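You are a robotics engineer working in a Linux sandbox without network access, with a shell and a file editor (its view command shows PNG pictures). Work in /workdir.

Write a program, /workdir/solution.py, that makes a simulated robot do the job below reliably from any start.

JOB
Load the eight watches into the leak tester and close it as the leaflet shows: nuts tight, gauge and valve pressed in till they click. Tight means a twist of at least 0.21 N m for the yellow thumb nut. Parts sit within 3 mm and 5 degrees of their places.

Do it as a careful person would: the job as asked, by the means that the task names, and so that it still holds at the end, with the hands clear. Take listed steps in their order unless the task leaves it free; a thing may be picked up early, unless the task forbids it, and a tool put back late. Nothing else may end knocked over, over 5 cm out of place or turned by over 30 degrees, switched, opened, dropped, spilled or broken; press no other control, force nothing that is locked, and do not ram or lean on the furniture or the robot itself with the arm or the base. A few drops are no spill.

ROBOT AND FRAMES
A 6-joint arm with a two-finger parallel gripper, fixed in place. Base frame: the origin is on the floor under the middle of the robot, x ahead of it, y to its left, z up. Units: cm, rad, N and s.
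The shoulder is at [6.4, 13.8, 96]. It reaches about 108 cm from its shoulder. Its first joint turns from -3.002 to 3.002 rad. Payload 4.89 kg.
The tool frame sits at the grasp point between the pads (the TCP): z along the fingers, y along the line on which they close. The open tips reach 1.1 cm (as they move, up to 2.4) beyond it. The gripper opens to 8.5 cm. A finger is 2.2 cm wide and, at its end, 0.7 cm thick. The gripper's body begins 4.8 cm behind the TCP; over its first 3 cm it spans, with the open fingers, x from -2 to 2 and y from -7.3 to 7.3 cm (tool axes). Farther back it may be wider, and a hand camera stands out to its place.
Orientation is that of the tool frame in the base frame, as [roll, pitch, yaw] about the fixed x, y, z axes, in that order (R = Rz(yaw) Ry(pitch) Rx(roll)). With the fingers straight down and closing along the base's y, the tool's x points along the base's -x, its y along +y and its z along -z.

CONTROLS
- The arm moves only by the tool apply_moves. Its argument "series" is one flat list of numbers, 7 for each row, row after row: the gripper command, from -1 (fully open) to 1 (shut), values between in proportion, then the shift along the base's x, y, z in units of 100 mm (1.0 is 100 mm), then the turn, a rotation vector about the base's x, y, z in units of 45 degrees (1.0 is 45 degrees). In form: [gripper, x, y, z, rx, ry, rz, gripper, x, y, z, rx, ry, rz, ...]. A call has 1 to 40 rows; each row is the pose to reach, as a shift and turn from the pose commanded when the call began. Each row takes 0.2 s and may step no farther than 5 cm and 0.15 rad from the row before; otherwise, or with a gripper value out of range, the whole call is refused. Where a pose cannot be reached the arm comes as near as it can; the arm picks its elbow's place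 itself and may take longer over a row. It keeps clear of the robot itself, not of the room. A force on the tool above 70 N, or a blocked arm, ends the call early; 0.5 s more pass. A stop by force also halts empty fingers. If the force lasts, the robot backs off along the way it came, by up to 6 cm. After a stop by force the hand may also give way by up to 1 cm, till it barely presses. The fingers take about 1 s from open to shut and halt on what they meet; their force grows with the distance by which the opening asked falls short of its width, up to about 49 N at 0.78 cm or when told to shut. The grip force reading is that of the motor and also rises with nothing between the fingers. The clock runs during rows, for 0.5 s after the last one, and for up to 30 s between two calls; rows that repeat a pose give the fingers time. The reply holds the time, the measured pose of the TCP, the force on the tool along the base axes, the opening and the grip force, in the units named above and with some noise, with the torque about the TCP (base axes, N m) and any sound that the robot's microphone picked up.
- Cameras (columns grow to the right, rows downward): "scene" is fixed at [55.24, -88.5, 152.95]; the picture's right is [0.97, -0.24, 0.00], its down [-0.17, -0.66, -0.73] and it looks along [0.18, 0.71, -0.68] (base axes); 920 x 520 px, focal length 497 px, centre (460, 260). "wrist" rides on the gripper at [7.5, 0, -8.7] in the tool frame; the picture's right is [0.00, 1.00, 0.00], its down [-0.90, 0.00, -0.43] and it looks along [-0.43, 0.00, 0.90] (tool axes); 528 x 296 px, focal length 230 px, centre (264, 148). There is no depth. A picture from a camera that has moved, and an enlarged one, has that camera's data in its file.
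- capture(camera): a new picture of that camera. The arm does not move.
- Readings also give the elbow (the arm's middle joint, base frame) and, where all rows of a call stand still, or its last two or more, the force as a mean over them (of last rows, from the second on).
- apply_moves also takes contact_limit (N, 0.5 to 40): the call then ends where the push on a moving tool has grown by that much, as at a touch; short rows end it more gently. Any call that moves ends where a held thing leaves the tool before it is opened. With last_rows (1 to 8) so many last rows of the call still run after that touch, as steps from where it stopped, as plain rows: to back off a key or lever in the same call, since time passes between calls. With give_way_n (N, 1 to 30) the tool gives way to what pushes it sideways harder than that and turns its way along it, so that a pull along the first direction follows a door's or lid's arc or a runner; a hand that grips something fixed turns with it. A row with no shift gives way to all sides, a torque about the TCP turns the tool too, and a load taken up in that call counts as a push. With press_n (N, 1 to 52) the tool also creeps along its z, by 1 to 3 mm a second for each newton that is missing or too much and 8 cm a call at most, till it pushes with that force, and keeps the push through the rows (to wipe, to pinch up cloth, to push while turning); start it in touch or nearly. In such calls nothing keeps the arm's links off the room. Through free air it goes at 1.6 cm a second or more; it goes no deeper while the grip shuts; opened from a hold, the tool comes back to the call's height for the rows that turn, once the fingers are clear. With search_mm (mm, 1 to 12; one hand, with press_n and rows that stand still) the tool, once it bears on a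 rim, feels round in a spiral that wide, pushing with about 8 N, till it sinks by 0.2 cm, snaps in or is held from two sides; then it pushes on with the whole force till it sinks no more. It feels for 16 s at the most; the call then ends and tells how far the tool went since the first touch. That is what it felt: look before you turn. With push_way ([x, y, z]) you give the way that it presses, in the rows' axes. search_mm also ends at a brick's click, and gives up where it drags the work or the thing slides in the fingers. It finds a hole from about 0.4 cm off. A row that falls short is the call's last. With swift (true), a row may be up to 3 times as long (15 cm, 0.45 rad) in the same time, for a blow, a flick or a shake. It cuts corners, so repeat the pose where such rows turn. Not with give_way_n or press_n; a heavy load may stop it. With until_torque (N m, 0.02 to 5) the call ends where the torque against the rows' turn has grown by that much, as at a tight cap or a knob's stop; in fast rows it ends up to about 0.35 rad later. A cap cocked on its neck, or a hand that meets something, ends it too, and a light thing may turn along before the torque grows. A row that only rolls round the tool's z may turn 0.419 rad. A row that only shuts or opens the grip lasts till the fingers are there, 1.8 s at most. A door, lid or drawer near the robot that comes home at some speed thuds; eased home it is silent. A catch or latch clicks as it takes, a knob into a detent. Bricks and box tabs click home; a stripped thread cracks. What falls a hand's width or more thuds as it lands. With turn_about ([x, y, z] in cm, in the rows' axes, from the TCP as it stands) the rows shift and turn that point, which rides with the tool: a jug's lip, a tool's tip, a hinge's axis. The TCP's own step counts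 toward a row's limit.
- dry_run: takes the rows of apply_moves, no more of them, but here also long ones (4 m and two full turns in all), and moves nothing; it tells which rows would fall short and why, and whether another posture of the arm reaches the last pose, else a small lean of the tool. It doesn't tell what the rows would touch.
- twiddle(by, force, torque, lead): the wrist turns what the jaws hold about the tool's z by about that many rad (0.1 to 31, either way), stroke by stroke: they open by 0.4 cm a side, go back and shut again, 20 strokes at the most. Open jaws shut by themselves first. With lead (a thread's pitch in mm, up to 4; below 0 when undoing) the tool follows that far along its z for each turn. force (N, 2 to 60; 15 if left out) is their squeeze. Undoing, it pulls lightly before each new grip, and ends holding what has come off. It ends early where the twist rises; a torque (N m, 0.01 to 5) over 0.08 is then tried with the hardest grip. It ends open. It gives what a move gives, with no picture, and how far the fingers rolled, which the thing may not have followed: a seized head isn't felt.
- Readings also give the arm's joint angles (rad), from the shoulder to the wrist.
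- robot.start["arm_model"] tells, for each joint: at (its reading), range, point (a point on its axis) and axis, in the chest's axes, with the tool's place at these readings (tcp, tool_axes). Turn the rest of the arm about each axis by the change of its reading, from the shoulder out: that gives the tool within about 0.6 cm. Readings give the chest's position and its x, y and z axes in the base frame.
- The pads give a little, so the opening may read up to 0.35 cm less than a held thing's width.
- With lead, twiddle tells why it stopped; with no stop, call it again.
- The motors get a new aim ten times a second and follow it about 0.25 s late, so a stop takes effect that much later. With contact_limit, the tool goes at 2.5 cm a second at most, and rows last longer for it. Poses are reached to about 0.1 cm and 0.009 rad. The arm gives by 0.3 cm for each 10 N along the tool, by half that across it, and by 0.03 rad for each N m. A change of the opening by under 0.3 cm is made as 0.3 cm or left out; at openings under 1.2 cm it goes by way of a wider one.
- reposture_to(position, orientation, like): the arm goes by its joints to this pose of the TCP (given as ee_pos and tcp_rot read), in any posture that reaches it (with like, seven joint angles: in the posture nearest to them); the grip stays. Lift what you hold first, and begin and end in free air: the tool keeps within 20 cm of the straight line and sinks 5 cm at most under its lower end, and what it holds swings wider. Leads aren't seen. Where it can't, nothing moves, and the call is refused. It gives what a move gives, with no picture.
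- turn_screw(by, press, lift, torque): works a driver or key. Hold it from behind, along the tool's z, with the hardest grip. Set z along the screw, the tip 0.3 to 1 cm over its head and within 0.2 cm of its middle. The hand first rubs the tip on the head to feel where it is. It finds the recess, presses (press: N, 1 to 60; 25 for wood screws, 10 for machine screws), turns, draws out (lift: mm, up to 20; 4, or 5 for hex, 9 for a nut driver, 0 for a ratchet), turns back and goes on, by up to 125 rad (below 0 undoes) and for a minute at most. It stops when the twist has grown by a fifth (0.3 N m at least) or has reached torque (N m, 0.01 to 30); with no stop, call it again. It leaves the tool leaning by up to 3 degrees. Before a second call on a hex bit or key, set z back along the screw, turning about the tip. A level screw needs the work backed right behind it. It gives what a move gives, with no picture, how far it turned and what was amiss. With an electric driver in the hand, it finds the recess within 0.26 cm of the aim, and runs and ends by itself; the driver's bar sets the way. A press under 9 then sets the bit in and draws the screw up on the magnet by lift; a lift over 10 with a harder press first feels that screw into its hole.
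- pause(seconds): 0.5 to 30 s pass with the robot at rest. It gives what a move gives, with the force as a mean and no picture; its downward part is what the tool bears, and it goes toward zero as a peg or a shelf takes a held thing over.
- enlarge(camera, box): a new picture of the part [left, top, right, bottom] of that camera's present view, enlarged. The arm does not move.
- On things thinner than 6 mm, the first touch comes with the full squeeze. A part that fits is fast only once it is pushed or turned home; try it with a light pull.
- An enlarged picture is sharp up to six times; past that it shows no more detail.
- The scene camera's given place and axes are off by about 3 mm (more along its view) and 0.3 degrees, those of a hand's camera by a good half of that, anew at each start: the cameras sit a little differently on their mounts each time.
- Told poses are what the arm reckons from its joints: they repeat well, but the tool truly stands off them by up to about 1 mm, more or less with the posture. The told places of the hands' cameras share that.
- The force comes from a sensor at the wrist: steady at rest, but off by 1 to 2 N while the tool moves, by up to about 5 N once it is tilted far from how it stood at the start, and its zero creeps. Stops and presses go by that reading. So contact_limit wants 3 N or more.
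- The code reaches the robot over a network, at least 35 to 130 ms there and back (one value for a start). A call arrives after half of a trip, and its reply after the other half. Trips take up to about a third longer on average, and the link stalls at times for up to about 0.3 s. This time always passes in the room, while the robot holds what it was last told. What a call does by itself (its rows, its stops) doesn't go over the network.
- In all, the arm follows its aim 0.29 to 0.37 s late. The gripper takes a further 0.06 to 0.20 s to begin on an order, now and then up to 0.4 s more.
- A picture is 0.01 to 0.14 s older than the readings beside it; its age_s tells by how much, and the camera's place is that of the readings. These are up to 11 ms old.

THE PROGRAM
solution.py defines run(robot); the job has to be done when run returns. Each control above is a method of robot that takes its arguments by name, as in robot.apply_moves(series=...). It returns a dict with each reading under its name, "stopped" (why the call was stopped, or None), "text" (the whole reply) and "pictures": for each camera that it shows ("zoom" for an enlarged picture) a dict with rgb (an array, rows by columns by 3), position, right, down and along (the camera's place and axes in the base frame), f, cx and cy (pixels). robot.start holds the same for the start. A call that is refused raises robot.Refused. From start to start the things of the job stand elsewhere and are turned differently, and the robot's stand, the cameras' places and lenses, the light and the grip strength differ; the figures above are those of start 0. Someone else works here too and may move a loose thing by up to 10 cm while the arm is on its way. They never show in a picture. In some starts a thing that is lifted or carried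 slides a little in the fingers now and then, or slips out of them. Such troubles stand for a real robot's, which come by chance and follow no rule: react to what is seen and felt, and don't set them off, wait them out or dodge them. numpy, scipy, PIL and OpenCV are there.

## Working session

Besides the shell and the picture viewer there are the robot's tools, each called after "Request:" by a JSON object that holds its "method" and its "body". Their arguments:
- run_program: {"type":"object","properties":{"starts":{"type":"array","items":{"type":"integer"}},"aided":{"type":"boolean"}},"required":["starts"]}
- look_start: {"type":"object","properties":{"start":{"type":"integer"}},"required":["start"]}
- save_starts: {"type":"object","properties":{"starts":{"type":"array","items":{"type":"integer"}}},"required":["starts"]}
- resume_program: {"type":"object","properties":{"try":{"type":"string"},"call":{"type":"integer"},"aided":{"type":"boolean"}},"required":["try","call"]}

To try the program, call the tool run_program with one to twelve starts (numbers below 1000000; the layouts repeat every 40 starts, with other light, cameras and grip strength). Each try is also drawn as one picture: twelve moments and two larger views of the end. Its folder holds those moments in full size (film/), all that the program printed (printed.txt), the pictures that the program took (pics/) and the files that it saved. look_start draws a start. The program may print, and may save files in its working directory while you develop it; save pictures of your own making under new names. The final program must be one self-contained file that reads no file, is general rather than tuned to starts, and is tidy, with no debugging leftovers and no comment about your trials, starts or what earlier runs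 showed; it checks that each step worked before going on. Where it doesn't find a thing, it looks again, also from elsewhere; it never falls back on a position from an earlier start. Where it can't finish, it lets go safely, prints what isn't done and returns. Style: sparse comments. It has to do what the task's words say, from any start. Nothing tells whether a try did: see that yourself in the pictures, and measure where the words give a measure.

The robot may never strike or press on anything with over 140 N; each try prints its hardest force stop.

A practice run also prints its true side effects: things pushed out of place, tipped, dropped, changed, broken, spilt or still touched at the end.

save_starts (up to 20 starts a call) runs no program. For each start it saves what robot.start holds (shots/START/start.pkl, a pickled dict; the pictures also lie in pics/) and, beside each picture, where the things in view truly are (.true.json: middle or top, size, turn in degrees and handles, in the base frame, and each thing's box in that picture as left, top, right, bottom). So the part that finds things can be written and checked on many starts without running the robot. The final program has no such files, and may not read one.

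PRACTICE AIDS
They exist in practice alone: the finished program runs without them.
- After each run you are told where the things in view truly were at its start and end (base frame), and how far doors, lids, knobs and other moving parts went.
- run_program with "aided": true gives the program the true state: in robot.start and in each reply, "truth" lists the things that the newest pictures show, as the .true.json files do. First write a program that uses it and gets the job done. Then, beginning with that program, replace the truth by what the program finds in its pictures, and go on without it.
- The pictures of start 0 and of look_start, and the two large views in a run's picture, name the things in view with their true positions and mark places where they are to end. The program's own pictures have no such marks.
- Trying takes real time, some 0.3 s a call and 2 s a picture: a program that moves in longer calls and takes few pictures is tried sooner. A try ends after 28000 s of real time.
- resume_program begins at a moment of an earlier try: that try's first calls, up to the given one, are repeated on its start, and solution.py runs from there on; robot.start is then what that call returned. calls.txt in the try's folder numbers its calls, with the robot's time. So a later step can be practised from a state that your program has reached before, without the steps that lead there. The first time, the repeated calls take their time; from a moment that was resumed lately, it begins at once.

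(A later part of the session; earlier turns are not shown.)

```bash
cd /workdir && cat src/5_plan.py src/6_hand.py
```

```text
# Width between the pads, height of the fingertips over the foot, distance from the axis, number of headings.
HOLDS = {"ring": (0.94, 0.08, 7.28, 24), "barrel": (0.61, 5.3, 7.145, 24), "disc": (2.4, 0.85, 0, 4),
         "watch": (3.9, 0.2, 0, 2), "spacer": (2.4, 0.25, 0, 12), "lid": (3.0, 1.5, 0, 12),
         "nut": (2.9, 0.55, 0, 14), "gauge": (4.4, 2.0, 0, 12), "valve": (2.0, 2.2, 0, 12)}
LEANS = (0.0, 0.15, 0.3, 0.45, 0.6, 0.75, 0.9)
# The height at which a round part is widest.
WAISTS = {"nut": 1.2, "spacer": 0.6, "valve": 3.1, "gauge": 2.8}
# The tilts at which a part may be set down, best first. From 1.33 a watch tips over onto its back.
RESTS = {"watch": (0.0, 1.33, PI / 2, PI), "nut": (0.0, PI / 2, PI), "spacer": (0.0, PI / 2),
         "valve": (LYING["valve"][0], PI), "gauge": (LYING["gauge"][0], 0.0, PI / 2, PI)}


class Grip:
    """A way to hold a part: the tool's pose in the part's frame, the part's width, and a cost."""

    def __init__(self, tool, width, cost):
        self.tool, self.width, self.cost = tool, width, cost

    def like(self, other):
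        _, across, along = (self.tool[:3, :3] * other.tool[:3, :3]).sum(0)
        return abs(across) > 0.93 and along > 0.96 and np.linalg.norm((self.tool - other.tool)[:3, 3]) < 0.6


def pinch(spot, yaw, lean, width):
    """The tool with the lowest corner of its pads at the height of a spot and the pads over it."""
    R = pointing(yaw, lean)
    tip = spot + heading(yaw) * 1.1 * np.cos(lean) * np.clip(lean / 0.8, -1, 1) + UP * 1.1 * abs(np.sin(lean))
    return frame(tip - R[:, 2] * tip_reach(width), R)


def upright_across(axis):
    return unit(UP - axis * axis[2])


def above(pick, height):
    """A pose on the way down to a pick, along which the fingers pass the part."""
    return shifted(pick, upright_across(pick[:3, 1]) * height)


def lying_grips(kind, pose, final):
    """Grips on a valve or gauge that lies on its side."""
    found, stem = [], bearing(-pose[:3, 2])
    spots = ((3.1, 2.0), (1.45, 1.6), (3.9, 2.0), (-0.2, 0.9)) if kind == "valve" else ((2.8, 4.4), (3.2, 4.4))
    for rank, (along, width) in enumerate(spots[:1] if final else spots):
        middle = carry(pose, UP * along)
        for lean in np.arange(-0.6, 0.9, 0.1):
            rest = abs(tilt_of(pose) - lean)
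            depth = 0.5 + 0.11 * along if kind == "valve" else 0.9 + 0.6 * abs(np.sin(lean)) - 0.3 * rank
            for side in (1, -1) if rest < 0.87 or not final else ():
                tool = pinch(middle - UP * depth, stem + (side < 0) * PI, side * lean, width)
                cost = 0.5 * abs(lean) + (1.2 * rest if final else 0.3 * rank) + 0.1 * (side * lean > 0)
                found.append(Grip(inverse(pose) @ tool, width, cost))
    if kind == "valve" and not final:
        for yaw, aside, lean in product((stem + PI / 2, stem - PI / 2), (0.0, 0.8, -0.8), (0.0, 0.4, -0.4)):
            tool = pinch(carry(pose, UP * 1.9) + heading(yaw) * aside - UP * 0.7, yaw, lean, 3.8)
            found.append(Grip(inverse(pose) @ tool, 3.8, 1.2 + 0.3 * abs(aside) + abs(lean)))
    return found


def standing_grips(kind, final):
    width, low, radius, count = HOLDS[kind]
    if not final and kind in ("watch", "disc"):
        count *= 2
    if not final and kind in ("watch", "spacer", "nut"):
        low = 0.15
    leans = LEANS if not final else LEANS[:5] if kind in ("lid", "gauge", "valve") else LEANS[:1]
    lifts = (0.0, {"ring": 0.15, "watch": 0.27}[kind]) if kind in ("ring", "watch") else (0.0,)
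    found = []
    for lean, k, offset, lift in product({side * lean for lean in leans for side in (1, -1)}, range(count), {radius, -radius}, lifts):
        yaw, across = k * 2 * PI / count, 3.3 if kind == "watch" and count == 4 and k % 2 else width
        tool = pinch(heading(yaw + PI / 2) * offset + UP * (low + lift), yaw, lean, across)
        found.append(Grip(tool, across, 2 * abs(lean) + 0.1 * (lean < 0) + 0.2 * (across != width) + 1.5 * (lift > 0)))
    return found


def tumbled_grips(kind, pose):
    """Pinches on a small part that lies in any way."""
    shape, R, found = SHAPES[kind], pose[:3, :3], []
    pinches = [(R[:, 2], shape.height / 2, shape.height, 1.0)]
    if kind == "watch":
        pinches += [(R[:, 1], 0.55, 3.9, 0.0), (R[:, 0], 0.55, 3.3, 0.5)]
    else:
        level = unit(np.cross(UP + [1e-6, 0, 0], R[:, 2]))
        pinches += [(turned(R[:, 2] * a) @ level, WAISTS[kind], HOLDS[kind][0], 0.0) for a in np.arange(6) * PI / 6]
    for axis, height, width, cost in (p for p in pinches if abs(p[0][2]) < 0.7):
        middle, up = carry(pose, UP * height), upright_across(axis)
        local = inverse(pose) @ frame(middle, np.column_stack([np.cross(axis, up), axis, up]))
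        deepest = min(((middle - carry(pose, shape.cloud)) @ up).max() - 0.15, 0.9)
        for yaw, lean, depth in product((0.0, PI), np.arange(-1.0, 0.9, 0.2), np.arange(deepest, 0.0, -0.28)):
            more = 0.5 * abs(lean) + 2 * abs(axis[2]) + 3 * (deepest - depth)
            found.append(Grip(local @ pinch(-UP * depth, yaw, lean, width), width, 0.5 + cost + more))
    return found


def grips(kind, pose, final):
    """The ways to take a part, cheapest first; by the final ones it can be fitted."""
    tilt, found = tilt_of(pose), []
    if kind in LYING and 0.4 < tilt < 1.75:
        found += lying_grips(kind, pose, final)
    elif tilt < 0.75 or kind in LARGE:
        found += standing_grips(kind, final)
    if kind in SMALL and tilt > 0.1 and not final:
        found += tumbled_grips(kind, pose)
    return sorted(found, key=lambda grip: grip.cost)


def rest_turn(kind, grip, tilt):
    """How a held part is turned to be set down with a tilt, and how awkward that is for the hand."""
    a = np.arange(4) * PI / 2 if kind == "watch" else bearing(grip.tool[:3, 1]) + np.arange(24) * PI / 12
    up = (heading(a) * np.sin(tilt) + UP * np.cos(tilt)) @ grip.tool[:3, :3]
    lean = np.arctan2(-up[:, 0], -up[:, 2])
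    cost = np.where((lean > -1.1) & (lean < 0.92) & (abs(up[:, 1]) < 0.4), 0.3 * abs(lean) + 3 * abs(up[:, 1]), np.inf)
    return turned(heading(a[cost.argmin()] - PI / 2) * tilt), cost.min()


def laid(kind, R, spot):
    """A part's pose when it rests with its middle over a spot."""
    shape = SHAPES[kind]
    return frame(spot - R[:, 2] * [1, 1, 0] * shape.height / 2 - UP * (shape.cloud @ R[2]).min(), R)


def distance_to_hand(T, width, points):
    if not len(points):
        return 9.0
    local, boxes = carry(inverse(T), points)[:, None], hand_boxes(width)
    outside = np.maximum(np.maximum(boxes[:, 0] - local, local - boxes[:, 1]), 0)
    return np.sqrt((outside ** 2).sum(2).min())


def hand_corners(width):
    return np.array([box_corners(box) for box in hand_boxes(width)])


def room(T, width, gap, points, floor):
    """The clearance of the hand coming down to a pose with a gap on either side of a part."""
    lowest = np.minimum(*(carry(T, hand_corners(w))[..., 2].min(1) for w in (width, width + 2 * gap)))
    tips, rest = lowest[[0, 1, 4, 5]].min(), np.delete(lowest, [0, 1, 4, 5]).min()
    if tips < floor + 0.02:
        return 0.0
    points = points[points[:, 2] > min(tips, rest - 1.0) - 0.02]
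    clear = [distance_to_hand(above(T, h), width + 2 * gap, points) for h in (0, 2.5, 6)]
    return min(*clear, distance_to_hand(T, width, points), rest - floor - 0.5, 1.5)


class Plan:
    """How a part is taken (with a gap at each finger) and where it is put."""

    def __init__(self, part, grip, gap, goal, cost, final):
        self.part, self.grip, self.gap, self.goal, self.cost, self.final = part, grip, gap, goal, cost, final


class Planner:
    """Chooses grips that the arm reaches and that keep the hand clear of all else."""

    def __init__(self, arm, bench):
        self.arm, self.bench = arm, bench

    def arm_clear(self, T):
        under = self.arm.underside(T)
        return under[:, 2].min() > self.bench.z + 14 or (under[:, 2] > self.bench.relief()[cells_of(under, 2)] + 1.0).all()

    def pick_cost(self, pose, grip, points, barred=()):
        """The cost of a pick and the gap to leave at each finger."""
        T = pose @ grip.tool
        if self.arm.reaches(T, 1.0) and self.arm.reaches(above(T, 4.0), 0.6) and not any(map(grip.like, barred)):
            for gap in (0.8, 0.45, 0.25):
                clear = room(T, grip.width, gap, points, self.bench.z)
                if clear > min(0.3, 0.6 * gap) and self.arm_clear(T):
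                    return 0.3 / clear + (0.8 - gap) + self.roll_cost(T), gap
        return np.inf, 0.0

    def roll_cost(self, T):
        roll = abs(self.arm.roll(T))
        return 0.04 * roll + max(0.0, roll - 2.7)

    def best_goal(self, kind, grip, goals, others=()):
        """The cheapest of a part's allowed poses for a grip, with its cost."""
        best = np.inf, None
        for goal in goals:
            T = (shifted(goal, UP * (BOSS_TOP - PLATE_TOP)) if kind == "ring" else goal) @ grip.tool
            cost = self.roll_cost(T) + 0.2 * max(0.0, 3.0 - self.arm.spare(T))
            if cost + 0.2 < best[0] and self.arm.reaches(T, -3.0 if kind == "nut" else 1.0):
                points = self.bench.obstacles(goal[:3, 3], others)
                points = points[np.linalg.norm(points[:, :2] - goal[:2, 3], axis=1) > 0.8]
                clear = room(shifted(T, UP * 0.3 * (kind == "watch")), grip.width, 0.3, points, self.bench.z)
                if clear > 0.25 and cost + 0.3 / clear < best[0] and self.arm_clear(T):
                    best = cost + 0.3 / clear, goal
        return best

    def direct(self, part, goals, pose=None):
        """The best plan that takes a part straight to one of its goals."""
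        pose, barred, best = (part.pose, part.barred, None) if pose is None else (pose, (), None)
        points = self.bench.obstacles(pose[:3, 3], self.bench.things(part))
        for grip in grips(part.kind, pose, True):
            if best and grip.cost + 0.4 >= best.cost:
                break
            cost, gap = self.pick_cost(pose, grip, points, barred)
            if cost + grip.cost + 0.2 < (best.cost if best else np.inf):
                more, goal = self.best_goal(part.kind, grip, goals, self.bench.things(part))
                if cost + grip.cost + more < (best.cost if best else np.inf):
                    best = Plan(part, grip, gap, goal, cost + grip.cost + more, True)
        return best

    def free_poses(self, part, grip, tilt):
        """Resting poses on clear spots of the mat at which a grip can be let go, nearest first."""
        R, cost = rest_turn(part.kind, grip, tilt)
        facing = bearing((part.pose @ grip.tool)[:3, 1]) - bearing(R @ grip.tool[:3, 1])
        for spot in self.bench.free_spots(part, self.arm.hip)[:40] if np.isfinite(cost) else []:
            for turn in np.array([0, 1, -1, 2, -2, 3, -3, 4, -4, 5, -5, 6]) * PI / 6:
                pose = laid(part.kind, turned(UP * (facing + turn)) @ R, spot)
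                if self.clear_for(Fit(part.kind, pose), grip, part):
                    yield pose

    def clear_for(self, part, grip, but=None):
        """Whether a part and the arm that sets it down have room."""
        T = part.pose @ grip.tool
        if not (self.arm.reaches(T, 3.0) and self.arm_clear(T)):
            return False
        points = self.bench.obstacles(part.middle, self.bench.things(but), 35.0)
        gaps = np.linalg.norm((points - part.middle)[:, :2], axis=1)
        return (gaps > SHAPES[part.kind].radius + 1.0).all() and room(T, grip.width, 0.8, points, self.bench.z - 0.3) > 0.8

    def leaned(self, goal, grip):
        """A goal at the edge of the arm's reach, tipped just enough for the hand to get there."""
        axis = heading(bearing(goal[:3, 3] - self.arm.hip) - PI / 2)
        for lean in np.arange(0.0, 0.15, 0.005):
            T = about(goal[:3, 3], axis * lean) @ goal
            if self.arm.spare(shifted(T, UP * 1.5) @ grip.tool) > 0.4:
                break
        return T

    def indirect(self, part, goals):
        """A plan that lays a part down where it can be taken afresh, and nearer to upright if it has tumbled."""
        kind, points = part.kind, self.bench.obstacles(part.middle, self.bench.things(part), 35.0)
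        picks = [(*self.pick_cost(part.pose, grip, points, part.barred), grip) for grip in grips(kind, part.pose, False)]
        for rank, tilt in enumerate(RESTS.get(kind, (0.0,))):
            if rank and tilt > tilt_of(part.pose) + 0.8:
                break
            choices = [(cost + grip.cost + rest_turn(kind, grip, tilt)[1], gap, grip) for cost, gap, grip in picks]
            for cost, gap, grip in sorted((c for c in choices if np.isfinite(c[0])), key=lambda c: c[0])[:5]:
                for pose in islice(self.free_poses(part, grip, tilt), 30):
                    if not goals or not grips(kind, pose, True) or self.direct(part, goals, pose):
                        return Plan(part, grip, gap, pose, cost, False)
        return None
CRUISE = 13.3


class Load:
    """A held part: its pose in the tool frame and how it looked when it was taken."""

    def __init__(self, kind, pose, width, bias, support):
        self.kind, self.pose, self.width, self.bias, self.support = kind, pose, width, bias, support

    @property
    def grip(self):
        return Grip(inverse(self.pose), self.width, 0.0)


class Hand:
    """The gripper with its camera: looks, travels, takes, presses and lets go."""

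    def __init__(self, robot):
        self.robot, self.arm = robot, Arm(robot)
        self.optics = View(robot.start["pictures"]["wrist"])
        self.lens = inverse(self.arm.pose) @ self.optics.given
        self.mount, self.gain, self.level = np.eye(4), 1.0, 70.0
        self.bench, self.held = None, None

    def look(self, point=None, span=0.0):
        """A picture, enlarged so that it shows a span on all sides of a point."""
        if point is None:
            picture = self.robot.capture(camera="wrist")["pictures"]["wrist"]
        else:
            q, size = carry(inverse(self.arm.pose @ self.lens @ self.mount), point), self.optics.size
            half = np.clip(span * self.optics.f / q[2] / size[1], 1 / 12, 0.49) * size
            middle = np.clip(q[:2] / q[2] * self.optics.f + self.optics.centre, half, size - half)
            box = [float(v) for v in (*(middle - half), *(middle + half))]
            picture = self.robot.enlarge(camera="wrist", box=box)["pictures"]["zoom"]
        return View(picture, self.mount, self.gain, self.arm.pose, self.arm.width, self.level)

    def views_of(self, kind, T, held=False):
        """Close pictures of a part. A held part rides with the camera, so they are tied to the tool."""
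        shape = SHAPES[kind]
        views = [self.look(shape.middle(T), shape.radius + 1.3)]
        for spot in carry(T, STUDS + UP * 1.4) if kind == "lid" else carry(T, [UP * 1.7]) if kind == "disc" else []:
            if views[0].sees(spot[None], [(kind, T)])[0]:
                views.append(self.look(spot, 2.2))
        for view in views if held else []:
            view.given = self.arm.pose @ self.lens
            view.remount(self.mount)
        return views

    def facing(self, point, distance, yaw, lean=0.0):
        """A tool pose from which the camera has a point in clear view."""
        for more in np.arange(0.0, 0.7, 0.1):
            R = turned(heading(bearing(point - self.arm.hip) - PI / 2) * more) @ pointing(yaw, lean)
            T = frame(point - R @ (self.lens[:3, 3] + distance * unit([-0.24, 0, 0.97])), R)
            if self.arm.spare(T) > 1.0:
                break
        return self.arm.within(T, 1.0)

    def face(self, point, distance, yaw, lean=0.0):
        for farther in (0, 8, 16, 24):
            T = self.raised(self.facing(point, distance + farther, yaw, lean))
            if self.leaflet_gap([T]) > 5.0:
                break
        self.travel(self.arm.within(T))

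    def views_around(self, point, span, start):
        """Pictures of a place from three sides from which little hides it."""
        choices, views, sights = [], [], []
        probes = point + np.vstack([UP * 0.8, heading(np.arange(6) * PI / 3) * span / 4 + UP * 0.3])
        for yaw, lean in product(start + np.arange(8) * PI / 4, (0.35, 0.0)):
            T = self.raised(self.facing(point, max(30.0, 2.4 * span), yaw, lean))
            if self.arm.reaches(T) and self.leaflet_gap([T]) > 5.0:
                eye, hidden = carry(T, self.lens[:3, 3]), np.zeros(len(probes), bool)
                for kind, S in self.bench.tester:
                    hidden |= SHAPES[kind].hides(carry(inverse(S), probes), carry(inverse(S), eye), 0.0)
                choices.append((T, unit(eye - point), 0.3 * lean - 1.2 * hidden.mean()))
        for _ in range(min(3, len(choices))):
            T, sight, _ = max(choices, key=lambda c: c[2] + min([0.8] + [np.linalg.norm(c[1] - s) for s in sights]))
            sights.append(sight)
            self.travel(T)
            views.append(self.look(point, span))
        return views

    @property
    def load(self):
        """The held part where it is now."""
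        return [(self.held.kind, self.arm.pose @ self.held.pose)] if self.held else []

    def body(self):
        """Points of the hand and its load, in the tool frame."""
        points = [hand_corners(1.0)[0]]
        for box in hand_boxes(self.arm.width):
            axes = [np.linspace(low, high, int((high - low) / 1.6) + 2) for low, high in box.T]
            points.append(np.stack(np.meshgrid(*axes), -1).reshape(-1, 3))
        if self.held:
            points.append(carry(self.held.pose, SHAPES[self.held.kind].cloud))
        return np.vstack(points)

    def raised(self, T):
        lack = self.bench.z + CRUISE - np.vstack([carry(T, self.body()), self.arm.underside(T)])[:, 2].min()
        return shifted(T, UP * max(lack, 0.0))

    def over_all(self, way):
        """A way with one rise and one fall that keeps a load clear of all that is known."""
        relief, body = self.bench.relief(), self.body()
        need = np.array([T[2, 3] + np.clip((relief[cells_of(P, 2)] + 1.5 - P[:, 2]).max(), 0, self.raised(T)[2, 3] - T[2, 3])
                         for T in way for P in [np.vstack([carry(T, body), self.arm.underside(T)])]])
        need = np.max([need, np.append(need[1:], 0), np.append(0, need[:-1])], axis=0)
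        need = np.minimum(np.maximum.accumulate(need), np.maximum.accumulate(need[::-1])[::-1])
        return [shifted(T, UP * (z - T[2, 3])) for T, z in zip(way, need)]

    def leaflet_gap(self, poses):
        if not len(self.bench.leaflet):
            return np.inf
        body = self.body()
        return cKDTree(self.bench.leaflet).query(np.vstack([carry(T, body) for T in poses]))[0].min()

    def go(self, *goals, **options):
        stopped = self.arm.move(*goals, **options)
        if self.held and (self.arm.empty or "left the tool" in (stopped or "")):
            raise Slipped
        return stopped

    def travel(self, goal):
        """Goes up, across above everything on the bench, and down to a goal."""
        arm = self.arm
        for pull in (0.0, 6.0, 12.0, 20.0):
            ends = [shifted(T, -pull * heading(bearing(T[:3, 3] - arm.hip))) for T in (arm.aim, goal)]
            way = [arm.aim] + arm.steps(arm.aim, ends[0], 2.0) + arm.steps(*ends, 2.0 if self.held else 3.8) + arm.steps(ends[1], goal, 2.0)
            way = [arm.within(T, 0.5) for T in (self.over_all(way) if self.held else map(self.raised, way))]
            if self.leaflet_gap(way) > min(3.0, self.leaflet_gap([way[0], way[-1]]) - 0.1):
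                break
        first, last = (shifted(T, UP * min(4.0, high[2, 3] - T[2, 3])) for T, high in ((arm.aim, way[0]), (goal, way[-1])))
        path = [arm.aim, first, *way, last, goal]
        path = [b for a, b in zip(path, path[1:]) if np.linalg.norm(a - b) > 0.01]
        if path and self.go(*path, rest=2, pace=2.5 if self.held else 4.0):
            raise Setback("the arm was stopped on its way")
        arm.resync()

    def withdraw(self):
        self.travel(self.arm.within(self.raised(self.arm.aim), 0.5))

    def close_on(self, part, grip, final):
        """Shuts the fingers and measures how the part sits between them; False if it is not there."""
        self.arm.open(grip.width - 0.3 if part.kind in ("watch", "spacer", "nut") else 0.0)
        log("closed", self.arm.width, self.arm.state["grasp_force"])  #DBG
        if self.arm.empty or not grip.width - 0.5 < self.arm.width < grip.width + 0.3:
            return False
        tool, near = self.arm.pose, self.bench.near(part)
        views = self.views_of(part.kind, part.pose, True)
        fit = refit(views, part.kind, part.pose, near)
        if part.inspected and fit.support < 0.85:
            fit = max(fit, refine(views, part.kind, fit.pose, LOOSE, near, 0.4), key=lambda fit: fit.support)
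        free = refine(views, part.kind, fit.pose, LOOSE, others=near, reach=0.08)
        log("gripped", fit, "free", show(inverse(fit.pose) @ free.pose), "in tool", show(inverse(tool) @ fit.pose @ grip.tool))  #DBG
        keep("grip", views, part.kind, fit.pose)  #DBG
        self.held = Load(part.kind, inverse(tool) @ fit.pose, self.arm.width, inverse(free.pose) @ fit.pose, fit.support)
        if part.kind == "watch" and final and crown_side(views[0], fit.pose) < 0:
            self.held.pose, self.held.bias = self.held.pose @ HALF_TURN, HALF_TURN @ self.held.bias @ HALF_TURN
        self.bench.loose.remove(part)
        return True

    def has_slid(self):
        """Measures the load again and tells whether it has moved in the fingers."""
        held, tool = self.held, self.arm.pose
        was, axes = tool @ held.pose, tool[:3, :3]
        views = self.views_of(held.kind, was, True)
        fits = [refine(views, held.kind, was, LOOSE, reach=reach) for reach in (0.08, 0.3)]
        if max(fit.support for fit in fits) < 0.9 * held.support:
            pads = carry(tool, UP * (tip_reach(held.width) - 0.5))
            swings = [about(pads, axes[:, 1] * angle) @ was for angle in 0.5 * np.sinh(np.arange(-15, 16) * 0.12)]
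            if held.kind in ("disc", "lid", "nut"):
                swings += [was @ frame(yaw=angle) for angle in np.arange(-12, 13) * 0.03]
            for T in scan(views[:1], held.kind, swings, grid(1.2, 17, axes[:, 0], axes[:, 2]), 0.15, keep=4):
                fits.append(refine(views, held.kind, T, LOOSE, reach=0.2))
        best, same = max(fits, key=lambda fit: fit.support), judge(views, held.kind, was)
        now = best.pose @ held.bias
        slid = best.support > same.support + 0.04 and displacement(held.kind, was, now) > 0.1
        log("in hand", best, "same %.2f of %.2f" % (same.support, held.support), "change", show(inverse(was) @ now), "SLID" if slid else "")  #DBG
        keep("hand", views, held.kind, was)  #DBG
        if slid:
            held.pose = inverse(tool) @ now
        return slid

    def holding_at(self, goal, height=0.0):
        """The tool pose that has the load at a height over its goal."""
        return shifted(goal, UP * height) @ inverse(self.held.pose)

    def height_over(self, goal):
        return self.load[0][1][2, 3] - goal[2, 3]

    def lower(self, goal, start, force=6.0):
        """Brings the load down onto its goal till it touches; returns the height that is left."""
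        self.go(self.holding_at(goal, start))
        self.arm.resync()
        self.go(self.holding_at(goal, -0.6), pace=0.4, contact_limit=force, rest=0)
        log("lowered", show(inverse(goal) @ self.load[0][1]), self.arm.state["force"])  #DBG
        return self.height_over(goal)

    def press(self, force, rows=8, **options):
        """Pushes the load straight down, then eases off; returns what the robot told of it."""
        told = ""
        for push, rest, more in ((force, rows, options), (2.0, 5, {})):
            self.go(self.arm.aim, rest=rest, press_n=push, push_way=[0.0, 0.0, -1.0], **more)
            self.arm.aim = self.arm.pose
            told += self.arm.state["text"]
        return told

    def let_go(self, gap=0.3):
        width, self.held = self.held.width, None
        self.arm.open(width + 0.2 + 2 * gap)
```

```bash
cd /workdir && cat src/7_scout.py src/8_job.py
```

```text
class Scout:
    """Makes the map of the bench, and finds the parts that are not where it has them."""

    def __init__(self, hand):
        self.hand, self.arm, self.bench = hand, hand.arm, None
        self.reference = None

    def find_tester(self):
        hand, scene = self.hand, View(self.hand.robot.start["pictures"]["scene"])
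        mat = largest(mat_cells(scene))
        centre = np.median(CELLS[mat], axis=0) if mat.sum() > 500 else np.array([80.0, 0.0, BENCH])
        ahead = bearing(centre - self.arm.hip)
        for inward, aside in ((12, 0), (4, 25), (4, -25), (22, 0), (12, 50), (12, -50)):
            point = centre - inward * heading(ahead) + aside * heading(ahead + PI / 2)
            self.arm.move(hand.facing(point, 52, bearing(point - self.arm.hip), 0.1))
            view = hand.look()
            fits = [match(view, "base", place, BENCH, 2.0) for place, _ in seeds(view, "base", BENCH, view.uncovered([]))]
            best = max((fit for fit in fits if fit.seen > 200), key=lambda fit: fit.support, default=None)
            log("base", best)  #DBG
            if best and best.support > 0.6:
                plate = carry(best.pose, heading(np.arange(24) * PI / 12) * 8 + UP * PLATE_TOP)
                grey = np.median(view.sample(view.rgb, view.project(plate)), axis=0)
                hand.gain = grey.mean() / grey
                self.bench = hand.bench = Bench(best.pose)
                self.bench.add_mat(scene)
                return
        raise Trouble("the tester was not found")

    def survey(self):
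        """Finds the leaflet, gauges the hand's camera on the tester, and maps the loose parts."""
        hand, bench, yaw = self.hand, self.bench, yaw_of(self.bench.base)
        for ahead in (14, 24):
            if bench.leaflet_foot is None:
                hand.face(carry(bench.base, (ahead, 0, 0)), 56, yaw, 0.15)
                view = hand.look()
                bench.add_mat(view)
                bench.find_leaflet(view)
        views = []
        for turn, lean in ((-1.5, 0.0), (-0.8, 0.5), (0.0, 0.0), (0.8, 0.5), (1.5, 0.0), (2.4, -0.45)):
            hand.face(carry(bench.base, UP * 2), 27, yaw + turn, lean)
            views.append(hand.look())
        hand.mount, bench.base = calibrate(views, bench.base)
        bench.z = bench.base[2, 3]
        keep("calib", views, "base", bench.base)  #DBG
        spots = carry(bench.base, [(-13, 36, 0), (8, 36, 0), (8, -3, 0), (-13, -3, 0), (-13, -43, 0), (8, -43, 0)])
        hand.level = np.median([self.look_at(spot, 48, yaw).level for spot in spots])
        log("map", show(bench.base), hand.level, *["\n   %s r%.2f" % (fit, fit.rank) for fit in sorted(bench.loose, key=lambda f: f.kind)])  #DBG
        self.record()

    def look_at(self, point, distance, yaw):
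        self.hand.face(point, distance, yaw, 0.05)
        view = self.hand.look(point, 0.32 * distance)
        self.bench.add_mat(view)
        self.bench.update(view)
        keep("scout", [view], "base", self.bench.base)  #DBG
        return view

    def top_view(self):
        middle = carry(self.bench.base, UP * 4)
        self.hand.face(middle, 38, yaw_of(self.bench.base) - 1.5, -0.2)
        return self.hand.look(middle, 14.5)

    def record(self):
        """Keeps a picture of the tester as it should be."""
        self.reference = self.top_view()

    def check_tester(self, kind, turn):
        """Maps a part that has fallen onto the tester, and notes any watch that has left its pocket."""
        bench, view = self.bench, self.top_view()
        steps = np.arange(-15.0, 15.0, 0.12)
        places = np.dstack(np.meshgrid(steps, steps, [3.0], indexing="ij")) + bench.base[:3, 3]
        free = np.minimum(*(v.sample(v.uncovered(bench.known), v.project(places)) for v in (view, self.reference)))
        spots = blobs(changed(view, self.reference, places) & (free > 0.5), places, 0.8, 30.0)
        spots = [spot for spot in spots if bench.on_tester(spot, 2.0)]
        log("changes", np.round(spots, 1).tolist())  #DBG
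        keep("top", [view, self.reference], kind, bench.base)  #DBG
        for thing in [thing for thing in bench.fitted[-4:] if thing[0] == kind == "watch"]:
            others = [other for other in bench.tester if other is not thing]
            if any(np.linalg.norm((spot - thing[1][:3, 3])[:2]) < 4 for spot in spots) and settle([view], *thing, others).merit < 0.3:
                log("UNSEATED", show(thing[1]))  #DBG
                bench.fitted = [other for other in bench.fitted if other is not thing]
        if spots and kind in LARGE and kind in bench.last_seen:
            self.inspect_from_above(kind, bench.last_seen[kind], turn)
        for spot in spots[:3]:
            if bench.lacking(kind) > 0:
                self.inspect(kind, bench.landings(kind, view.eye, spot), turn)

    def measure(self, kind, middles, turn=0.0, hints=()):
        """How a part lies that has its middle near one of some points, or None."""
        bench, shape = self.bench, SHAPES[kind]
        point = middles[0] + UP * min(2.0, (middles[-1][2] - middles[0][2]) / 2)
        views = self.hand.views_around(point, shape.radius + 3.2, yaw_of(bench.base) + turn)
        if len(views) < 2:
            return None
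        others = [(other, T) for other, T in bench.tester + bench.known if apart(T, frame(point)) < SHAPES[other].radius + 12]
        twins = [shape.middle(T) for other, T in others if other == kind]
        fits = [polish(views, kind, T, others, 0.3) for T in hints]
        for middle in middles:
            if not any(fit.merit > 0.8 for fit in fits):
                fits += [fit for fit in locate(views, kind, middle, others) if carry(fit.pose, shape.hull)[:, 2].min() > bench.z - 0.6
                         and all(np.linalg.norm(fit.middle - twin) > 0.8 for twin in twins)]
        best = max(fits, key=lambda fit: fit.evidence, default=Fit(kind, np.eye(4)))
        log("INSPECT", np.round(middles[0], 1), len(middles), best, truth_near(self.hand.robot, kind, point))  #DBG
        keep("inspect", views, kind, best.pose, middles, others)  #DBG
        return best if best.merit > 0.55 else None

    def inspect(self, kind, middles, turn=0.0, hints=()):
        fit = self.measure(kind, middles, turn, hints)
        if fit:
            self.bench.enter(fit)

    def inspect_from_above(self, kind, place, turn):
        self.inspect(kind, self.bench.landings(kind, place + UP * 40, place), turn)

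    def search(self, kind):
        """Looks on the tester, where the part was last seen, and all over the mat, till one more such part is known."""
        bench = self.bench
        lacking, last = bench.lacking(kind), bench.last_seen.get(kind, bench.base[:3, 3]) * [1, 1, 0] + UP * bench.z
        log("SEARCH", kind)  #DBG
        for turn, start in ((0.0, 0.0), (1.5, 9.0), (-1.5, 4.0)):
            spots = carry(bench.base, [(x + start, y + 2 * start, 0) for x in range(-36, 37, 18) for y in range(-96, 97, 24)])
            spots = [p for p in spots if bench.inland(p) > -2 and not bench.behind_leaflet(p) and np.linalg.norm((p - self.arm.hip)[:2]) < 112]
            known, tried = len(bench.sure_of(kind)), []
            self.check_tester(kind, turn)
            for spot in [last] + sorted(spots, key=lambda p: np.linalg.norm(p - last)):
                if len(bench.sure_of(kind)) > known or lacking <= 0:
                    return True
                view = self.look_at(spot, 36, yaw_of(bench.base) + turn)
                for place in sorted(bench.oddities(view, kind), key=lambda p: np.linalg.norm(p - last)):
                    if len(bench.sure_of(kind)) == known and all(np.linalg.norm(place - p) > 2.5 for p in tried):
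                        tried.append(place)
                        self.inspect(kind, bench.landings(kind, view.eye, place), turn)
                if spot is last and kind in LARGE and len(bench.sure_of(kind)) == known:
                    self.inspect_from_above(kind, last, turn)
            if len(bench.sure_of(kind)) > known:
                return True
        return False
LID_SEAT, THREAD_START, NUT_SEAT = 8.6, 10.66, 9.9
PITCH, TIGHT = 1.25, 0.32
# The height at which a part has arrived when it touches, if not nearly none.
ARRIVED = {"ring": 1.25, "valve": 0.8, "gauge": 0.6, "lid": 0.17, "watch": 0.32}


class Seat:
    """A kind of part, the poses in which it may end, and the height at which it meets its guide."""

    def __init__(self, kind, goals, entry):
        self.kind, self.goals, self.entry = kind, goals, entry

    def vacant(self, bench):
        taken = [T[:3, 3] for kind, T in bench.fitted if kind == self.kind]
        return [goal for goal in self.goals if all(np.linalg.norm(goal[:3, 3] - p) > 1.5 for p in taken)]

    def goal_of(self, T):
        """The goal in which a part with a pose sits, or None."""
        shape, nut = SHAPES[self.kind], self.kind == "nut"
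        for goal in self.goals:
            off = inverse(goal) @ T
            square = shape.period is None or nut or abs(wrap(yaw_of(off), shape.period)) < 0.1
            level = tilt_of(off) < min(0.25 / shape.radius + 0.01, 0.1)
            if square and level and np.linalg.norm(off[:2, 3]) < 0.3 and (-1.1 if nut else -0.4) < off[2, 3] < 0.3:
                return goal
        return None


class Job:
    def __init__(self, robot):
        self.robot, self.hand = robot, Hand(robot)
        self.arm, self.scout = self.hand.arm, Scout(self.hand)
        self.bench, self.planner, self.done = None, None, []

    def begin(self):
        if self.bench: return  #DBG
        self.scout.find_tester()
        self.bench, self.planner = self.scout.bench, Planner(self.arm, self.scout.bench)
        self.scout.survey()

    def choose(self, kind, goals):
        """The next pick toward a goal: straight in, by way of a free spot, or to make room."""
        bench, planner = self.bench, self.planner
        while True:
            parts = bench.all_of(kind)
            fallen = [part for part in parts if bench.on_tester(part.middle, 1.0) and part.inspected]
            plans = [plan for plan in (planner.direct(part, goals) for part in fallen or parts) if plan]
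            if plans:
                return min(plans, key=lambda plan: plan.cost - 2 * plan.part.rank)
            moves = [(part, goals) for part in fallen or parts]
            moves += [(other, None) for part in fallen or parts for other in bench.neighbours(part)]
            plan = next(filter(None, (planner.indirect(*move) for move in moves)), None)
            if plan:
                return plan
            if any(part.barred for part in parts):
                for part in parts:
                    part.barred = []
            elif bench.lacking(kind) <= 0 or not self.scout.search(kind):
                raise Trouble("no %s could be found or reached" % kind)

    def reach_for(self, plan):
        """Brings the open fingers just over a part and measures it; False if things are not as planned."""
        hand, arm, bench, part, grip = self.hand, self.arm, self.bench, plan.part, plan.grip
        planned = part.pose
        hand.travel(arm.within(hand.raised(above(planned @ grip.tool, 3.5))))
        arm.open(grip.width + 2 * plan.gap)
        view = hand.look()
        keep("wide", [view], part.kind, part.pose)  #DBG
        bench.add_mat(view)
        bench.update(view)
        if part in bench.loose and (part.rank < 1.0 or part.kind in LYING) and not part.inspected:
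            if not bench.examine(part, [hand.look(part.middle, SHAPES[part.kind].radius + 2.5)], True):
                return self.doubt(part)
        if part not in bench.loose or displacement(part.kind, planned, part.pose) > 1.0:
            log("not as planned", part, part in bench.loose)  #DBG
            return False
        points, pick = bench.obstacles(part.middle, bench.things(part)), part.pose @ grip.tool
        if room(pick, grip.width, plan.gap, points, bench.z - 0.1) < 0.1 or hand.go(above(pick, 3.5), contact_limit=6.0):
            log("BARRED on the way")  #DBG
            part.barred.append(grip)
            return False
        if not bench.examine(part, hand.views_of(part.kind, part.pose)):
            return self.doubt(part)
        return displacement(part.kind, planned, part.pose) < 1.5

    def doubt(self, part):
        """Looks afresh for a part that is not as the map had it."""
        log("DOUBT", part)  #DBG
        self.hand.withdraw()
        self.scout.look_at(part.middle, 36, bearing(part.middle - self.arm.hip))
        if self.bench.lacking(part.kind) > 0 and not overlapping(part.kind, part.middle, self.bench.sure):
            self.scout.inspect(part.kind, [part.middle], hints=[part.pose])
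        return False

    def take(self, plan):
        """Picks a part up; returns False if that did not work."""
        hand, arm, bench, part, grip = self.hand, self.arm, self.bench, plan.part, plan.grip
        if not self.reach_for(plan):
            return False
        pick = part.pose @ grip.tool
        hand.go(above(pick, 3.0), rest=0)
        blocked = hand.go(pick, pace=0.5, contact_limit=5.0)
        if blocked and arm.pose[2, 3] < pick[2, 3] + 0.25:
            blocked = hand.go(above(arm.aim, 0.12))
        if blocked or not hand.close_on(part, grip, plan.final):
            log("BARRED", blocked, arm.pose[2, 3] - pick[2, 3], arm.width)  #DBG
            arm.open(grip.width + 2 * plan.gap)
            hand.go(above(pick, 3.0))
            part.barred.append(grip)
            return False
        if part.kind == "ring" and not bench.fixed and part.pose[2, 3] > bench.z + 0.6 and not bench.on_tester(part.middle, 6.0):
            bench.fixed.append(("stand", frame([*part.pose[:2, 3], bench.z])))
        return True

    def lay_down(self, goal=None):
        """Sets the load on a free spot of the mat; returns its pose there."""
        hand, bench, kind = self.hand, self.bench, self.hand.held.kind
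        for _ in range(5):
            if goal is None:
                poses = (self.planner.free_poses(Fit(*hand.load[0]), hand.held.grip, tilt) for tilt in RESTS.get(kind, (0.0,)))
                goal = next(chain.from_iterable(poses), None)
            if goal is None:
                break
            hand.travel(self.arm.within(hand.raised(hand.holding_at(goal))))
            bench.update(hand.look(), hand.load)
            hand.has_slid()
            part = Fit(kind, goal, rank=1.2)
            if self.planner.clear_for(part, hand.held.grip):
                hand.travel(hand.holding_at(goal, 2.5))
                if hand.lower(goal, 2.0, 4.0) < 0.7:
                    hand.let_go(0.5)
                    hand.withdraw()
                    bench.last_seen[kind] = part.middle
                    if tilt_of(goal) < 0.1:
                        bench.loose.append(part)
                    return goal
                bench.fixed.append(("block", frame([*goal[:2, 3], bench.z])))
            goal = None
        raise Trouble("there was no room to set the %s down" % kind)

    def fill(self, seat):
        """Fits parts till a seat is full, starting afresh whenever something goes amiss."""
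        hand, bench, lost, tries = self.hand, self.bench, None, Counter()
        while seat.vacant(bench):
            tries[len(bench.fitted)] += 1
            if tries[len(bench.fitted)] > 16:
                raise Trouble("the %s could not be fitted" % seat.kind)
            try:
                if hand.held:
                    self.lay_down()
                if lost:
                    self.scout.search(lost)
                    lost = None
                if self.accept_fallen(seat):
                    continue
                plan = self.choose(seat.kind, seat.vacant(bench))
                log("\nplan", plan.part, "final" if plan.final else "RELAY", "tool", show(plan.part.pose @ plan.grip.tool), "cost %.2f" % plan.cost, plan.gap, "goal", show(plan.goal))  #DBG
                if not self.take(plan):
                    continue
                if not plan.final:
                    lost = plan.part.kind if tilt_of(self.lay_down(plan.goal)) > 0.1 else None
                    continue
                goal = self.insert(seat)
                if goal is not None and not self.confirm(seat, goal):
                    lost = seat.kind
            except Slipped:
                lost, T = hand.load[0]
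                log("SLIPPED", lost, show(T), self.arm.state["time"], self.arm.width, self.arm.state["grasp_force"], extra(self.arm.state))  #DBG
                hand.held, bench.last_seen[lost] = None, SHAPES[lost].middle(T)
            except Setback as setback:
                log("SETBACK", setback)  #DBG

    def accept_fallen(self, seat):
        """Leaves a part that needs no more than to lie in its seat where it has fallen into it."""
        for part in self.bench.all_of(seat.kind) if seat.kind in LARGE + ("spacer",) else []:
            goal = seat.goal_of(part.pose)
            if goal is not None:
                self.bench.loose.remove(part)
                self.confirm(seat, goal)
                return True
        return False

    def insert(self, seat):
        """Brings the load into its seat and lets go; returns its pose there, or None if it is still held."""
        hand, kind = self.hand, seat.kind
        for attempt in range(5):
            goal = self.planner.best_goal(kind, hand.held.grip, seat.vacant(self.bench), self.bench.things())[1]
            if goal is None:
                return None
            aimed = self.planner.leaned(goal, hand.held.grip)
            hand.travel(hand.holding_at(aimed, seat.entry + 0.8))
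            if hand.has_slid():
                continue
            arrived = ARRIVED.get(kind, 0.25)
            left = hand.lower(aimed, seat.entry + 0.4)
            if left > arrived and (attempt or kind == "lid"):
                hand.press(10.0, search_mm=3.0)
                left = hand.height_over(aimed)
                log("FELT", left, show(inverse(aimed) @ hand.load[0][1]))  #DBG
            if left <= arrived and self.fasten(kind, aimed):
                if hand.held:
                    hand.let_go()
                hand.withdraw()
                return goal
            log("STUCK", kind, left)  #DBG
            hand.go(hand.holding_at(aimed, seat.entry + 0.8), pace=1.0)
        return None

    def fasten(self, kind, goal):
        """What a part needs once it touches its seat."""
        hand = self.hand
        if kind == "barrel":
            for _ in range(5):
                if apart(hand.load[0][1], goal) > 0.045:
                    hand.lower(goal, 0.4)
        if kind == "nut":
            hand.held = None
            self.turn_nut(33.0, 0.06)
        if kind in ("valve", "gauge"):
            return any("snap" in hand.press(force, 15) for force in (30.0, 52.0, 52.0))
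        return True

    def turn_nut(self, angle, torque):
        """Screws the nut between the fingers down; tells whether the torque was reached."""
        if FAST: self.arm.open(3.9); return True  #DBG
        reached = False
        while angle > 0.5 and not reached:
            state = self.robot.twiddle(by=min(angle, 17.0), force=15.0, torque=torque, lead=PITCH)
            log("twiddle", state["ee_pos"], state["fingers rolled"], state["stopped"], extra(state))  #DBG
            self.arm.state = state
            self.arm.aim = self.arm.pose
            reached = "twist" in (state["stopped"] or "")
            angle -= max(abs(state["fingers rolled"]), 3.0)
            if state["stopped"]:
                break
        self.arm.open(3.9)
        return reached

    def bed_ring(self, ring, goal):
        """Presses the ring down on the side where it hangs on the boss."""
        hand, points = self.hand, self.bench.obstacles(goal[:3, 3], self.bench.things())
        for aside, turn in product((0.0, 0.25, -0.25, 0.5, -0.5), (PI / 2, -PI / 2)):
            a = bearing(-ring[:3, 2]) + aside
            T = pinch(goal[:3, 3] + heading(a) * 8.1 + UP * 0.3, a + turn, 0.0, 0.0)
            if self.arm.reaches(T, 1.0) and room(T, 0.0, 0.0, points, self.bench.z) > 0.12:
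                self.arm.open(0.0)
                hand.travel(shifted(T, UP * 2.5))
                hand.go(T, pace=0.4, contact_limit=10.0, rest=0)
                hand.withdraw()
                self.arm.open(4.0)
                return

    def confirm(self, seat, goal):
        """Checks in pictures that a part sits in its place, else maps it as loose; False if it is not to be seen."""
        hand, bench, kind = self.hand, self.bench, seat.kind
        seated = shifted(goal, UP * (NUT_SEAT + 0.1 - THREAD_START)) if kind == "nut" else goal
        if FAST: seated = goal  #DBG
        views = hand.views_of(kind, seated)
        fit = placed(views, kind, seated, bench.tester)
        log("placed", fit, show(inverse(seated) @ fit.pose))  #DBG
        keep("placed", views, kind, seated)  #DBG
        if kind == "ring" and seat.goal_of(fit.pose) is None and apart(fit.pose, goal) < 0.4:
            self.bed_ring(fit.pose, goal)
        if fit.merit < 0.5 or seat.goal_of(fit.pose) is None:
            bench.last_seen[kind] = SHAPES[kind].middle(seated)
            fit = self.scout.measure(kind, [bench.last_seen[kind]], hints=[seated, fit.pose])
            if fit is None:
                return False
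            if seat.goal_of(fit.pose) is None:
                bench.enter(fit)
                return True
        if kind == "disc":
            seated = goal @ frame(yaw=wrap(yaw_of(fit.pose) - yaw_of(goal), PI / 2))
            seated = settle(views, kind, seated, bench.tester, 0.1).pose
        bench.fitted.append((kind, shifted(seated, UP * (fit.pose[2, 3] - seated[2, 3])) if kind == "nut" else seated))
        self.scout.record()
        return True

    def around(self, z, count, spot=(0, 0)):
        """The poses at a spot of the tester, turned in equal steps."""
        return [self.bench.base @ frame((spot[0], spot[1], z), yaw=k * 2 * PI / count) for k in range(count)]

    def fit_part(self, kind, z, top, count=24, spot=(0, 0)):
        self.fill(Seat(kind, self.around(z, count, spot), top - z))

    def load_watches(self):
        disc = [T for kind, T in self.bench.fitted if kind == "disc"][-1]
        self.fill(Seat("watch", [disc @ frame(heading(a) * POCKET + UP * DISC_PLATE, yaw=a) for a in np.arange(4) * PI / 2], 0.5))

    def fit_nuts(self):
        """Runs all nuts down before any is tightened, so that the lid stays level."""
        for stud in STUDS:
            self.fit_part("nut", THREAD_START, STUD_TOP, 14, stud)
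        for _ in range(2):
            for k in range(-3, 0):
                self.tighten(k)

    def tighten(self, index):
        """Turns a fitted nut till the twist is reached, and sees that it then bears on the lid."""
        hand, bench, grip = self.hand, self.bench, grips("nut", np.eye(4), True)[0]
        for _ in range(3):
            nut = bench.fitted[index][1]
            goals = [nut @ frame(yaw=a) for a in np.arange(14) * PI / 7]
            goal = self.planner.best_goal("nut", grip, goals, [("base", bench.base)])[1]
            if goal is None:
                break
            pick = self.planner.leaned(goal, grip) @ grip.tool
            self.arm.open(4.2)
            hand.travel(shifted(pick, UP * 2.8))
            if FAST: return  #DBG
            hand.go(pick, pace=0.5, contact_limit=5.0)
            tight = self.turn_nut(34.0, TIGHT)
            hand.withdraw()
            seated = shifted(nut, UP * (bench.z + NUT_SEAT - nut[2, 3]))
            fit = placed(hand.views_of("nut", seated), "nut", seated, bench.tester[:-3])
            log("tightened", tight, fit, show(inverse(seated) @ fit.pose))  #DBG
            bench.fitted[index] = "nut", shifted(nut, UP * (fit.pose[2, 3] - nut[2, 3]))
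            if tight and fit.merit > 0.5 and fit.pose[2, 3] < seated[2, 3] + 0.3:
                return
        raise Trouble("a nut did not get tight")

    def steps(self):
        return [("ring", lambda: self.fit_part("ring", PLATE_TOP, BOSS_TOP + 0.2)),
                ("lower disc", lambda: self.fit_part("disc", BOSS_TOP, POST_TOP, 4)),
                ("lower watches", self.load_watches),
                ("lower spacer", lambda: self.fit_part("spacer", 4.4, POST_TOP)),
                ("upper disc", lambda: self.fit_part("disc", 5.6, POST_TOP, 4)),
                ("upper watches", self.load_watches),
                ("upper spacer", lambda: self.fit_part("spacer", 7.2, POST_TOP)),
                ("barrel", lambda: self.fit_part("barrel", 2.1, STUD_TOP)),
                ("lid", lambda: self.fit_part("lid", LID_SEAT, STUD_TOP - 0.4, 3)),
                ("nuts", self.fit_nuts),
                ("valve", lambda: self.fit_part("valve", PORT[2] - 1.0, PORT[2], 24, PORT)),
                ("gauge", lambda: self.fit_part("gauge", LID_SEAT + 2.5, LID_SEAT + 3.5))]

    def finish(self):
        """Sets down whatever is still held and takes the hand clear."""
        if self.bench:
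            if self.hand.held:
                with suppress(Trouble):
                    self.lay_down()
            if self.hand.held:
                self.hand.let_go()
            self.hand.withdraw()


def run(robot):
    robot = Counted(robot)  #DBG
    job = Job(robot)
    job = resumed(robot) or job  #DBG
    try:
        job.begin()
        for name, step in job.steps()[len(job.done):]:
            checkpoint(job, name)  #DBG
            step()
            job.done.append(name)
    except (Trouble, robot.Refused) as trouble:
        print("Stopped: %s. Not done: %s." % (trouble, ", ".join(name for name, _ in job.steps() if name not in job.done)))
    with suppress(Trouble, robot.Refused):
        job.finish()
```

```bash
cd /workdir && cat src/9_debug.py tmp/drop.py tmp/cfg.py tools/lg.sh tools/top.py tools/kv.py tools/off.py; ls runs | tail -30; df -h /workdir | tail -1
```

```text
import pickle, time
LOG = []
FAST = False


def log(*a):
    if not LOG:
        LOG.append(open("log.txt", "w"))
    print(*a, file=LOG[0], flush=True)


def extra(state):
    known = ("time", "ee_pos", "tcp_rot", "force", "mean force", "moment", "grip_width", "grasp_force", "joint", "elbow", "chest", "stopped")
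    return " | ".join(l[:200] for l in state["text"].split("\n") if not l.startswith(known))


def show(T):
    return "[%.2f %.2f %.2f y%.1f t%.1f]" % (*T[:3, 3], np.degrees(yaw_of(T)), np.degrees(tilt_of(T)))


KEPT = [0]


def keep(tag, views, *data):
    KEPT[0] += 1
    slim = [dict(rgb=np.clip(v.rgb, 0, 255).astype(np.uint8), f=v.f, cx=v.centre[0], cy=v.centre[1], position=v.eye, right=v.pose[:3, 0], down=v.pose[:3, 1], along=v.pose[:3, 2], tool=v.tool, width=2 * v.hand[0, 0, 1], level=v.level) for v in views]
    pickle.dump((slim, *data), open("k%03d_%s_%s.pkl" % (KEPT[0], tag, data[0]), "wb"))


def unkeep(path):
    slim, *data = pickle.load(open(path, "rb"))
    return [[View(p, tool=p["tool"], width=p["width"], level=p.get("level", 70.0)) for p in slim], *data]


def truth_near(robot, kind, point):
    word = {"ring": "sealing ring", "lid": "pressure lid"}.get(kind, kind)
    near = [t for t in getattr(robot, "seen", []) if word in t["name"] and "centre" in t]
    near.sort(key=lambda t: np.linalg.norm(np.array(t["centre"]) - point))
    return "TRUTH " + str([(t["centre"], t.get("yaw"), t.get("tilt")) for t in near[:1]])


class Counted:
    def __init__(self, robot):
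        self.inner, self.start, self.calls = robot, robot.start, 0
        self.Refused, self.seen = robot.Refused, []

    def __getattr__(self, name):
        def call(**k):
            self.calls += 1
            r = getattr(self.inner, name)(**k)
            if r.get("truth"):
                self.seen = r["truth"]
            return r
        return call


def checkpoint(job, name):
    hand, bench = job.hand, job.bench
    state = dict(calls=job.robot.calls, done=job.done, lens=hand.lens, mount=hand.mount, gain=hand.gain, level=hand.level, aim=job.arm.aim, grip=job.arm.grip, start=START[0],
                 bench={k: v for k, v in vars(bench).items() if k != "loose"}, loose=[vars(f) for f in bench.loose])
    pickle.dump(state, open("c%03d.pkl" % job.robot.calls, "wb"))
    log("\n=====", name, "call", job.robot.calls, "time", job.arm.state["time"], "cpu %.0f" % time.process_time())


START = [None]


def resumed(robot):
    if not RESUME:
        START[0] = {k: v for k, v in robot.start.items()}
        return None
    state = pickle.load(open(RESUME, "rb"))
    now, robot.start, robot.calls = robot.start, state["start"], state["calls"]
    START[0] = state["start"]
    job = Job(robot)
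    job.done, hand = state["done"], job.hand
    hand.lens, hand.mount, hand.gain, job.arm.aim, job.arm.grip = (state[k] for k in ("lens", "mount", "gain", "aim", "grip"))
    if "ee_pos" in now:
        job.arm.state = now
    hand.level = state.get("level", 70.0)
    job.scout.bench = hand.bench = job.bench = Bench(state["bench"]["base"])
    vars(job.bench).update(state["bench"])
    for d in state["loose"]:
        job.bench.loose.append(Fit(d["kind"], d["pose"]))
        vars(job.bench.loose[-1]).update(d)
    job.planner = Planner(job.arm, job.bench)
    if "ee_pos" in now:
        job.scout.record()
    return job
import random
RNG = random.Random()
_go = Hand.go
DROPS = Counter()


def test_go(self, *goals, **options):
    """Practice only: lets go on purpose on the way to the tester, to exercise the recovery."""
    if self.held and len(goals) > 6 and self.bench.on_tester(goals[-1][:3, 3], 3.0):
        kind = self.held.kind
        key = kind, len(self.bench.fitted)
        if not DROPS:
            RNG.seed(SEED + int(abs(self.bench.base[:2, 3]).sum()))
            DROPS[None] = 1
        DROPS[key] += 1
        if DROPS[key] == 1 and RNG.random() < CHANCE.get(kind, 0):
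            over = [k for k, T in enumerate(goals) if self.bench.on_tester((T @ self.held.pose)[:3, 3], 0.0)]
            k = RNG.choice(over) if over and RNG.random() < OVER else RNG.randrange(1, len(goals))
            _go(self, *goals[:k + 1], **options)
            if kind in SMALL and RNG.random() < TUMBLE:
                T = self.arm.aim
                S = about(T[:3, 3], T[:3, 1] * RNG.choice((-1, 1)) * RNG.uniform(0.3, 0.7)) @ T
                self.arm.move(self.arm.within(self.raised(S) if not self.bench.on_tester(T[:3, 3], 10) else self.raised(shifted(S, UP * 2))))
            self.arm.grip = max(-1.0, self.arm.grip - 0.45)
            self.arm.move(*goals[k + 1:k + 3] if self.arm.aim is goals[k] else [self.arm.aim], rest=4, pace=2.5)
            log("TESTDROP", kind)
            raise Slipped
    return _go(self, *goals, **options)


Hand.go = test_go
SEED, OVER, TUMBLE = 1, 0.6, 0.5
CHANCE = {"watch": 1.0}
_steps = Job.steps
Job.steps = lambda self: _steps(self)[:3]
#!/bin/bash
# tools/lg.sh run [pattern]: the notable lines of a log
grep -v "^  move" $1/log.txt | grep -E "${2:-^plan|^SL|TESTDROP|STUCK|FELT|SETB|SEARCH|not as|INSPECT|changes|DOUBT|BARRED|UNSEATED|^placed|=====|tightened}" | sed -E 's/ c1.00//; s/ tool \[[^]]*t([0-9.]+)\]/ hand\1/; s/ goal \[[^]]*t([0-9.]+)\]/ to\1/' | cut -c1-170
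import sys; sys.path[:0]=['/workdir/tmp','/workdir/tools']
from lib import *
from mont import mont
ims=[]
for f in sys.argv[1:]:
    (v,r),kind,base=unkeep(f)
    steps=np.arange(-15.0,15.0,0.12); places=np.dstack(np.meshgrid(steps,steps,[3.0],indexing="ij"))+base[:3,3]
    m=changed(v,r,places)
    for w in (r,v): ims.append(np.ascontiguousarray(np.clip(w.sample(w.rgb,w.project(places)),0,255).astype(np.uint8)[...,::-1]))
    ims.append(np.dstack([np.clip(m*255,0,255)]*3).astype(np.uint8))
mont('tmp/a.png',ims,6)
# python3 tools/kv.py out cols [-e] files : montage of kept views (with -e: model edges drawn)
import sys; sys.path[:0]=['/workdir/tmp','/workdir/tools']
from lib import *
from mont import mont
ims=[]
for f in [a for a in sys.argv[3:] if a[0]!='-']:
    views,kind,T,*_=unkeep(f)
    for v in views[:1] if '-1' in sys.argv else views:
        im=np.ascontiguousarray(np.clip(v.rgb,0,255).astype(np.uint8)[...,::-1])
        if '-e' in sys.argv:
            for u in v.edges(kind,T)[1]: cv2.circle(im,(int(u[0]),int(u[1])),1,(255,0,255),-1)
        cv2.putText(im,f.split('/')[-1][:-4],(3,14),0,0.45,(0,255,255),1); ims.append(im)
mont(sys.argv[1],ims,int(sys.argv[2]))
import sys; sys.path[:0]=['/workdir/tmp','/workdir/tools']
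import lib
from lib import *
class Fake:
    start={}; calls=0
def load(path):
    lib.RESUME=path
    return resumed(Fake())
009_start3
009_start45
009_start6
010_start0
011_start0
012_start0
013_start0
014_start1
014_start2
014_start3
014_start4
015_start10
015_start11
015_start12
015_start13
015_start14
015_start17
015_start19
015_start5
015_start6
015_start7
015_start8
015_start9
016_start1
016_start12
016_start17
016_start6
016_start9
017_start0
017_start8
/dev/vda        252G  4.1G   78G   5% /
```

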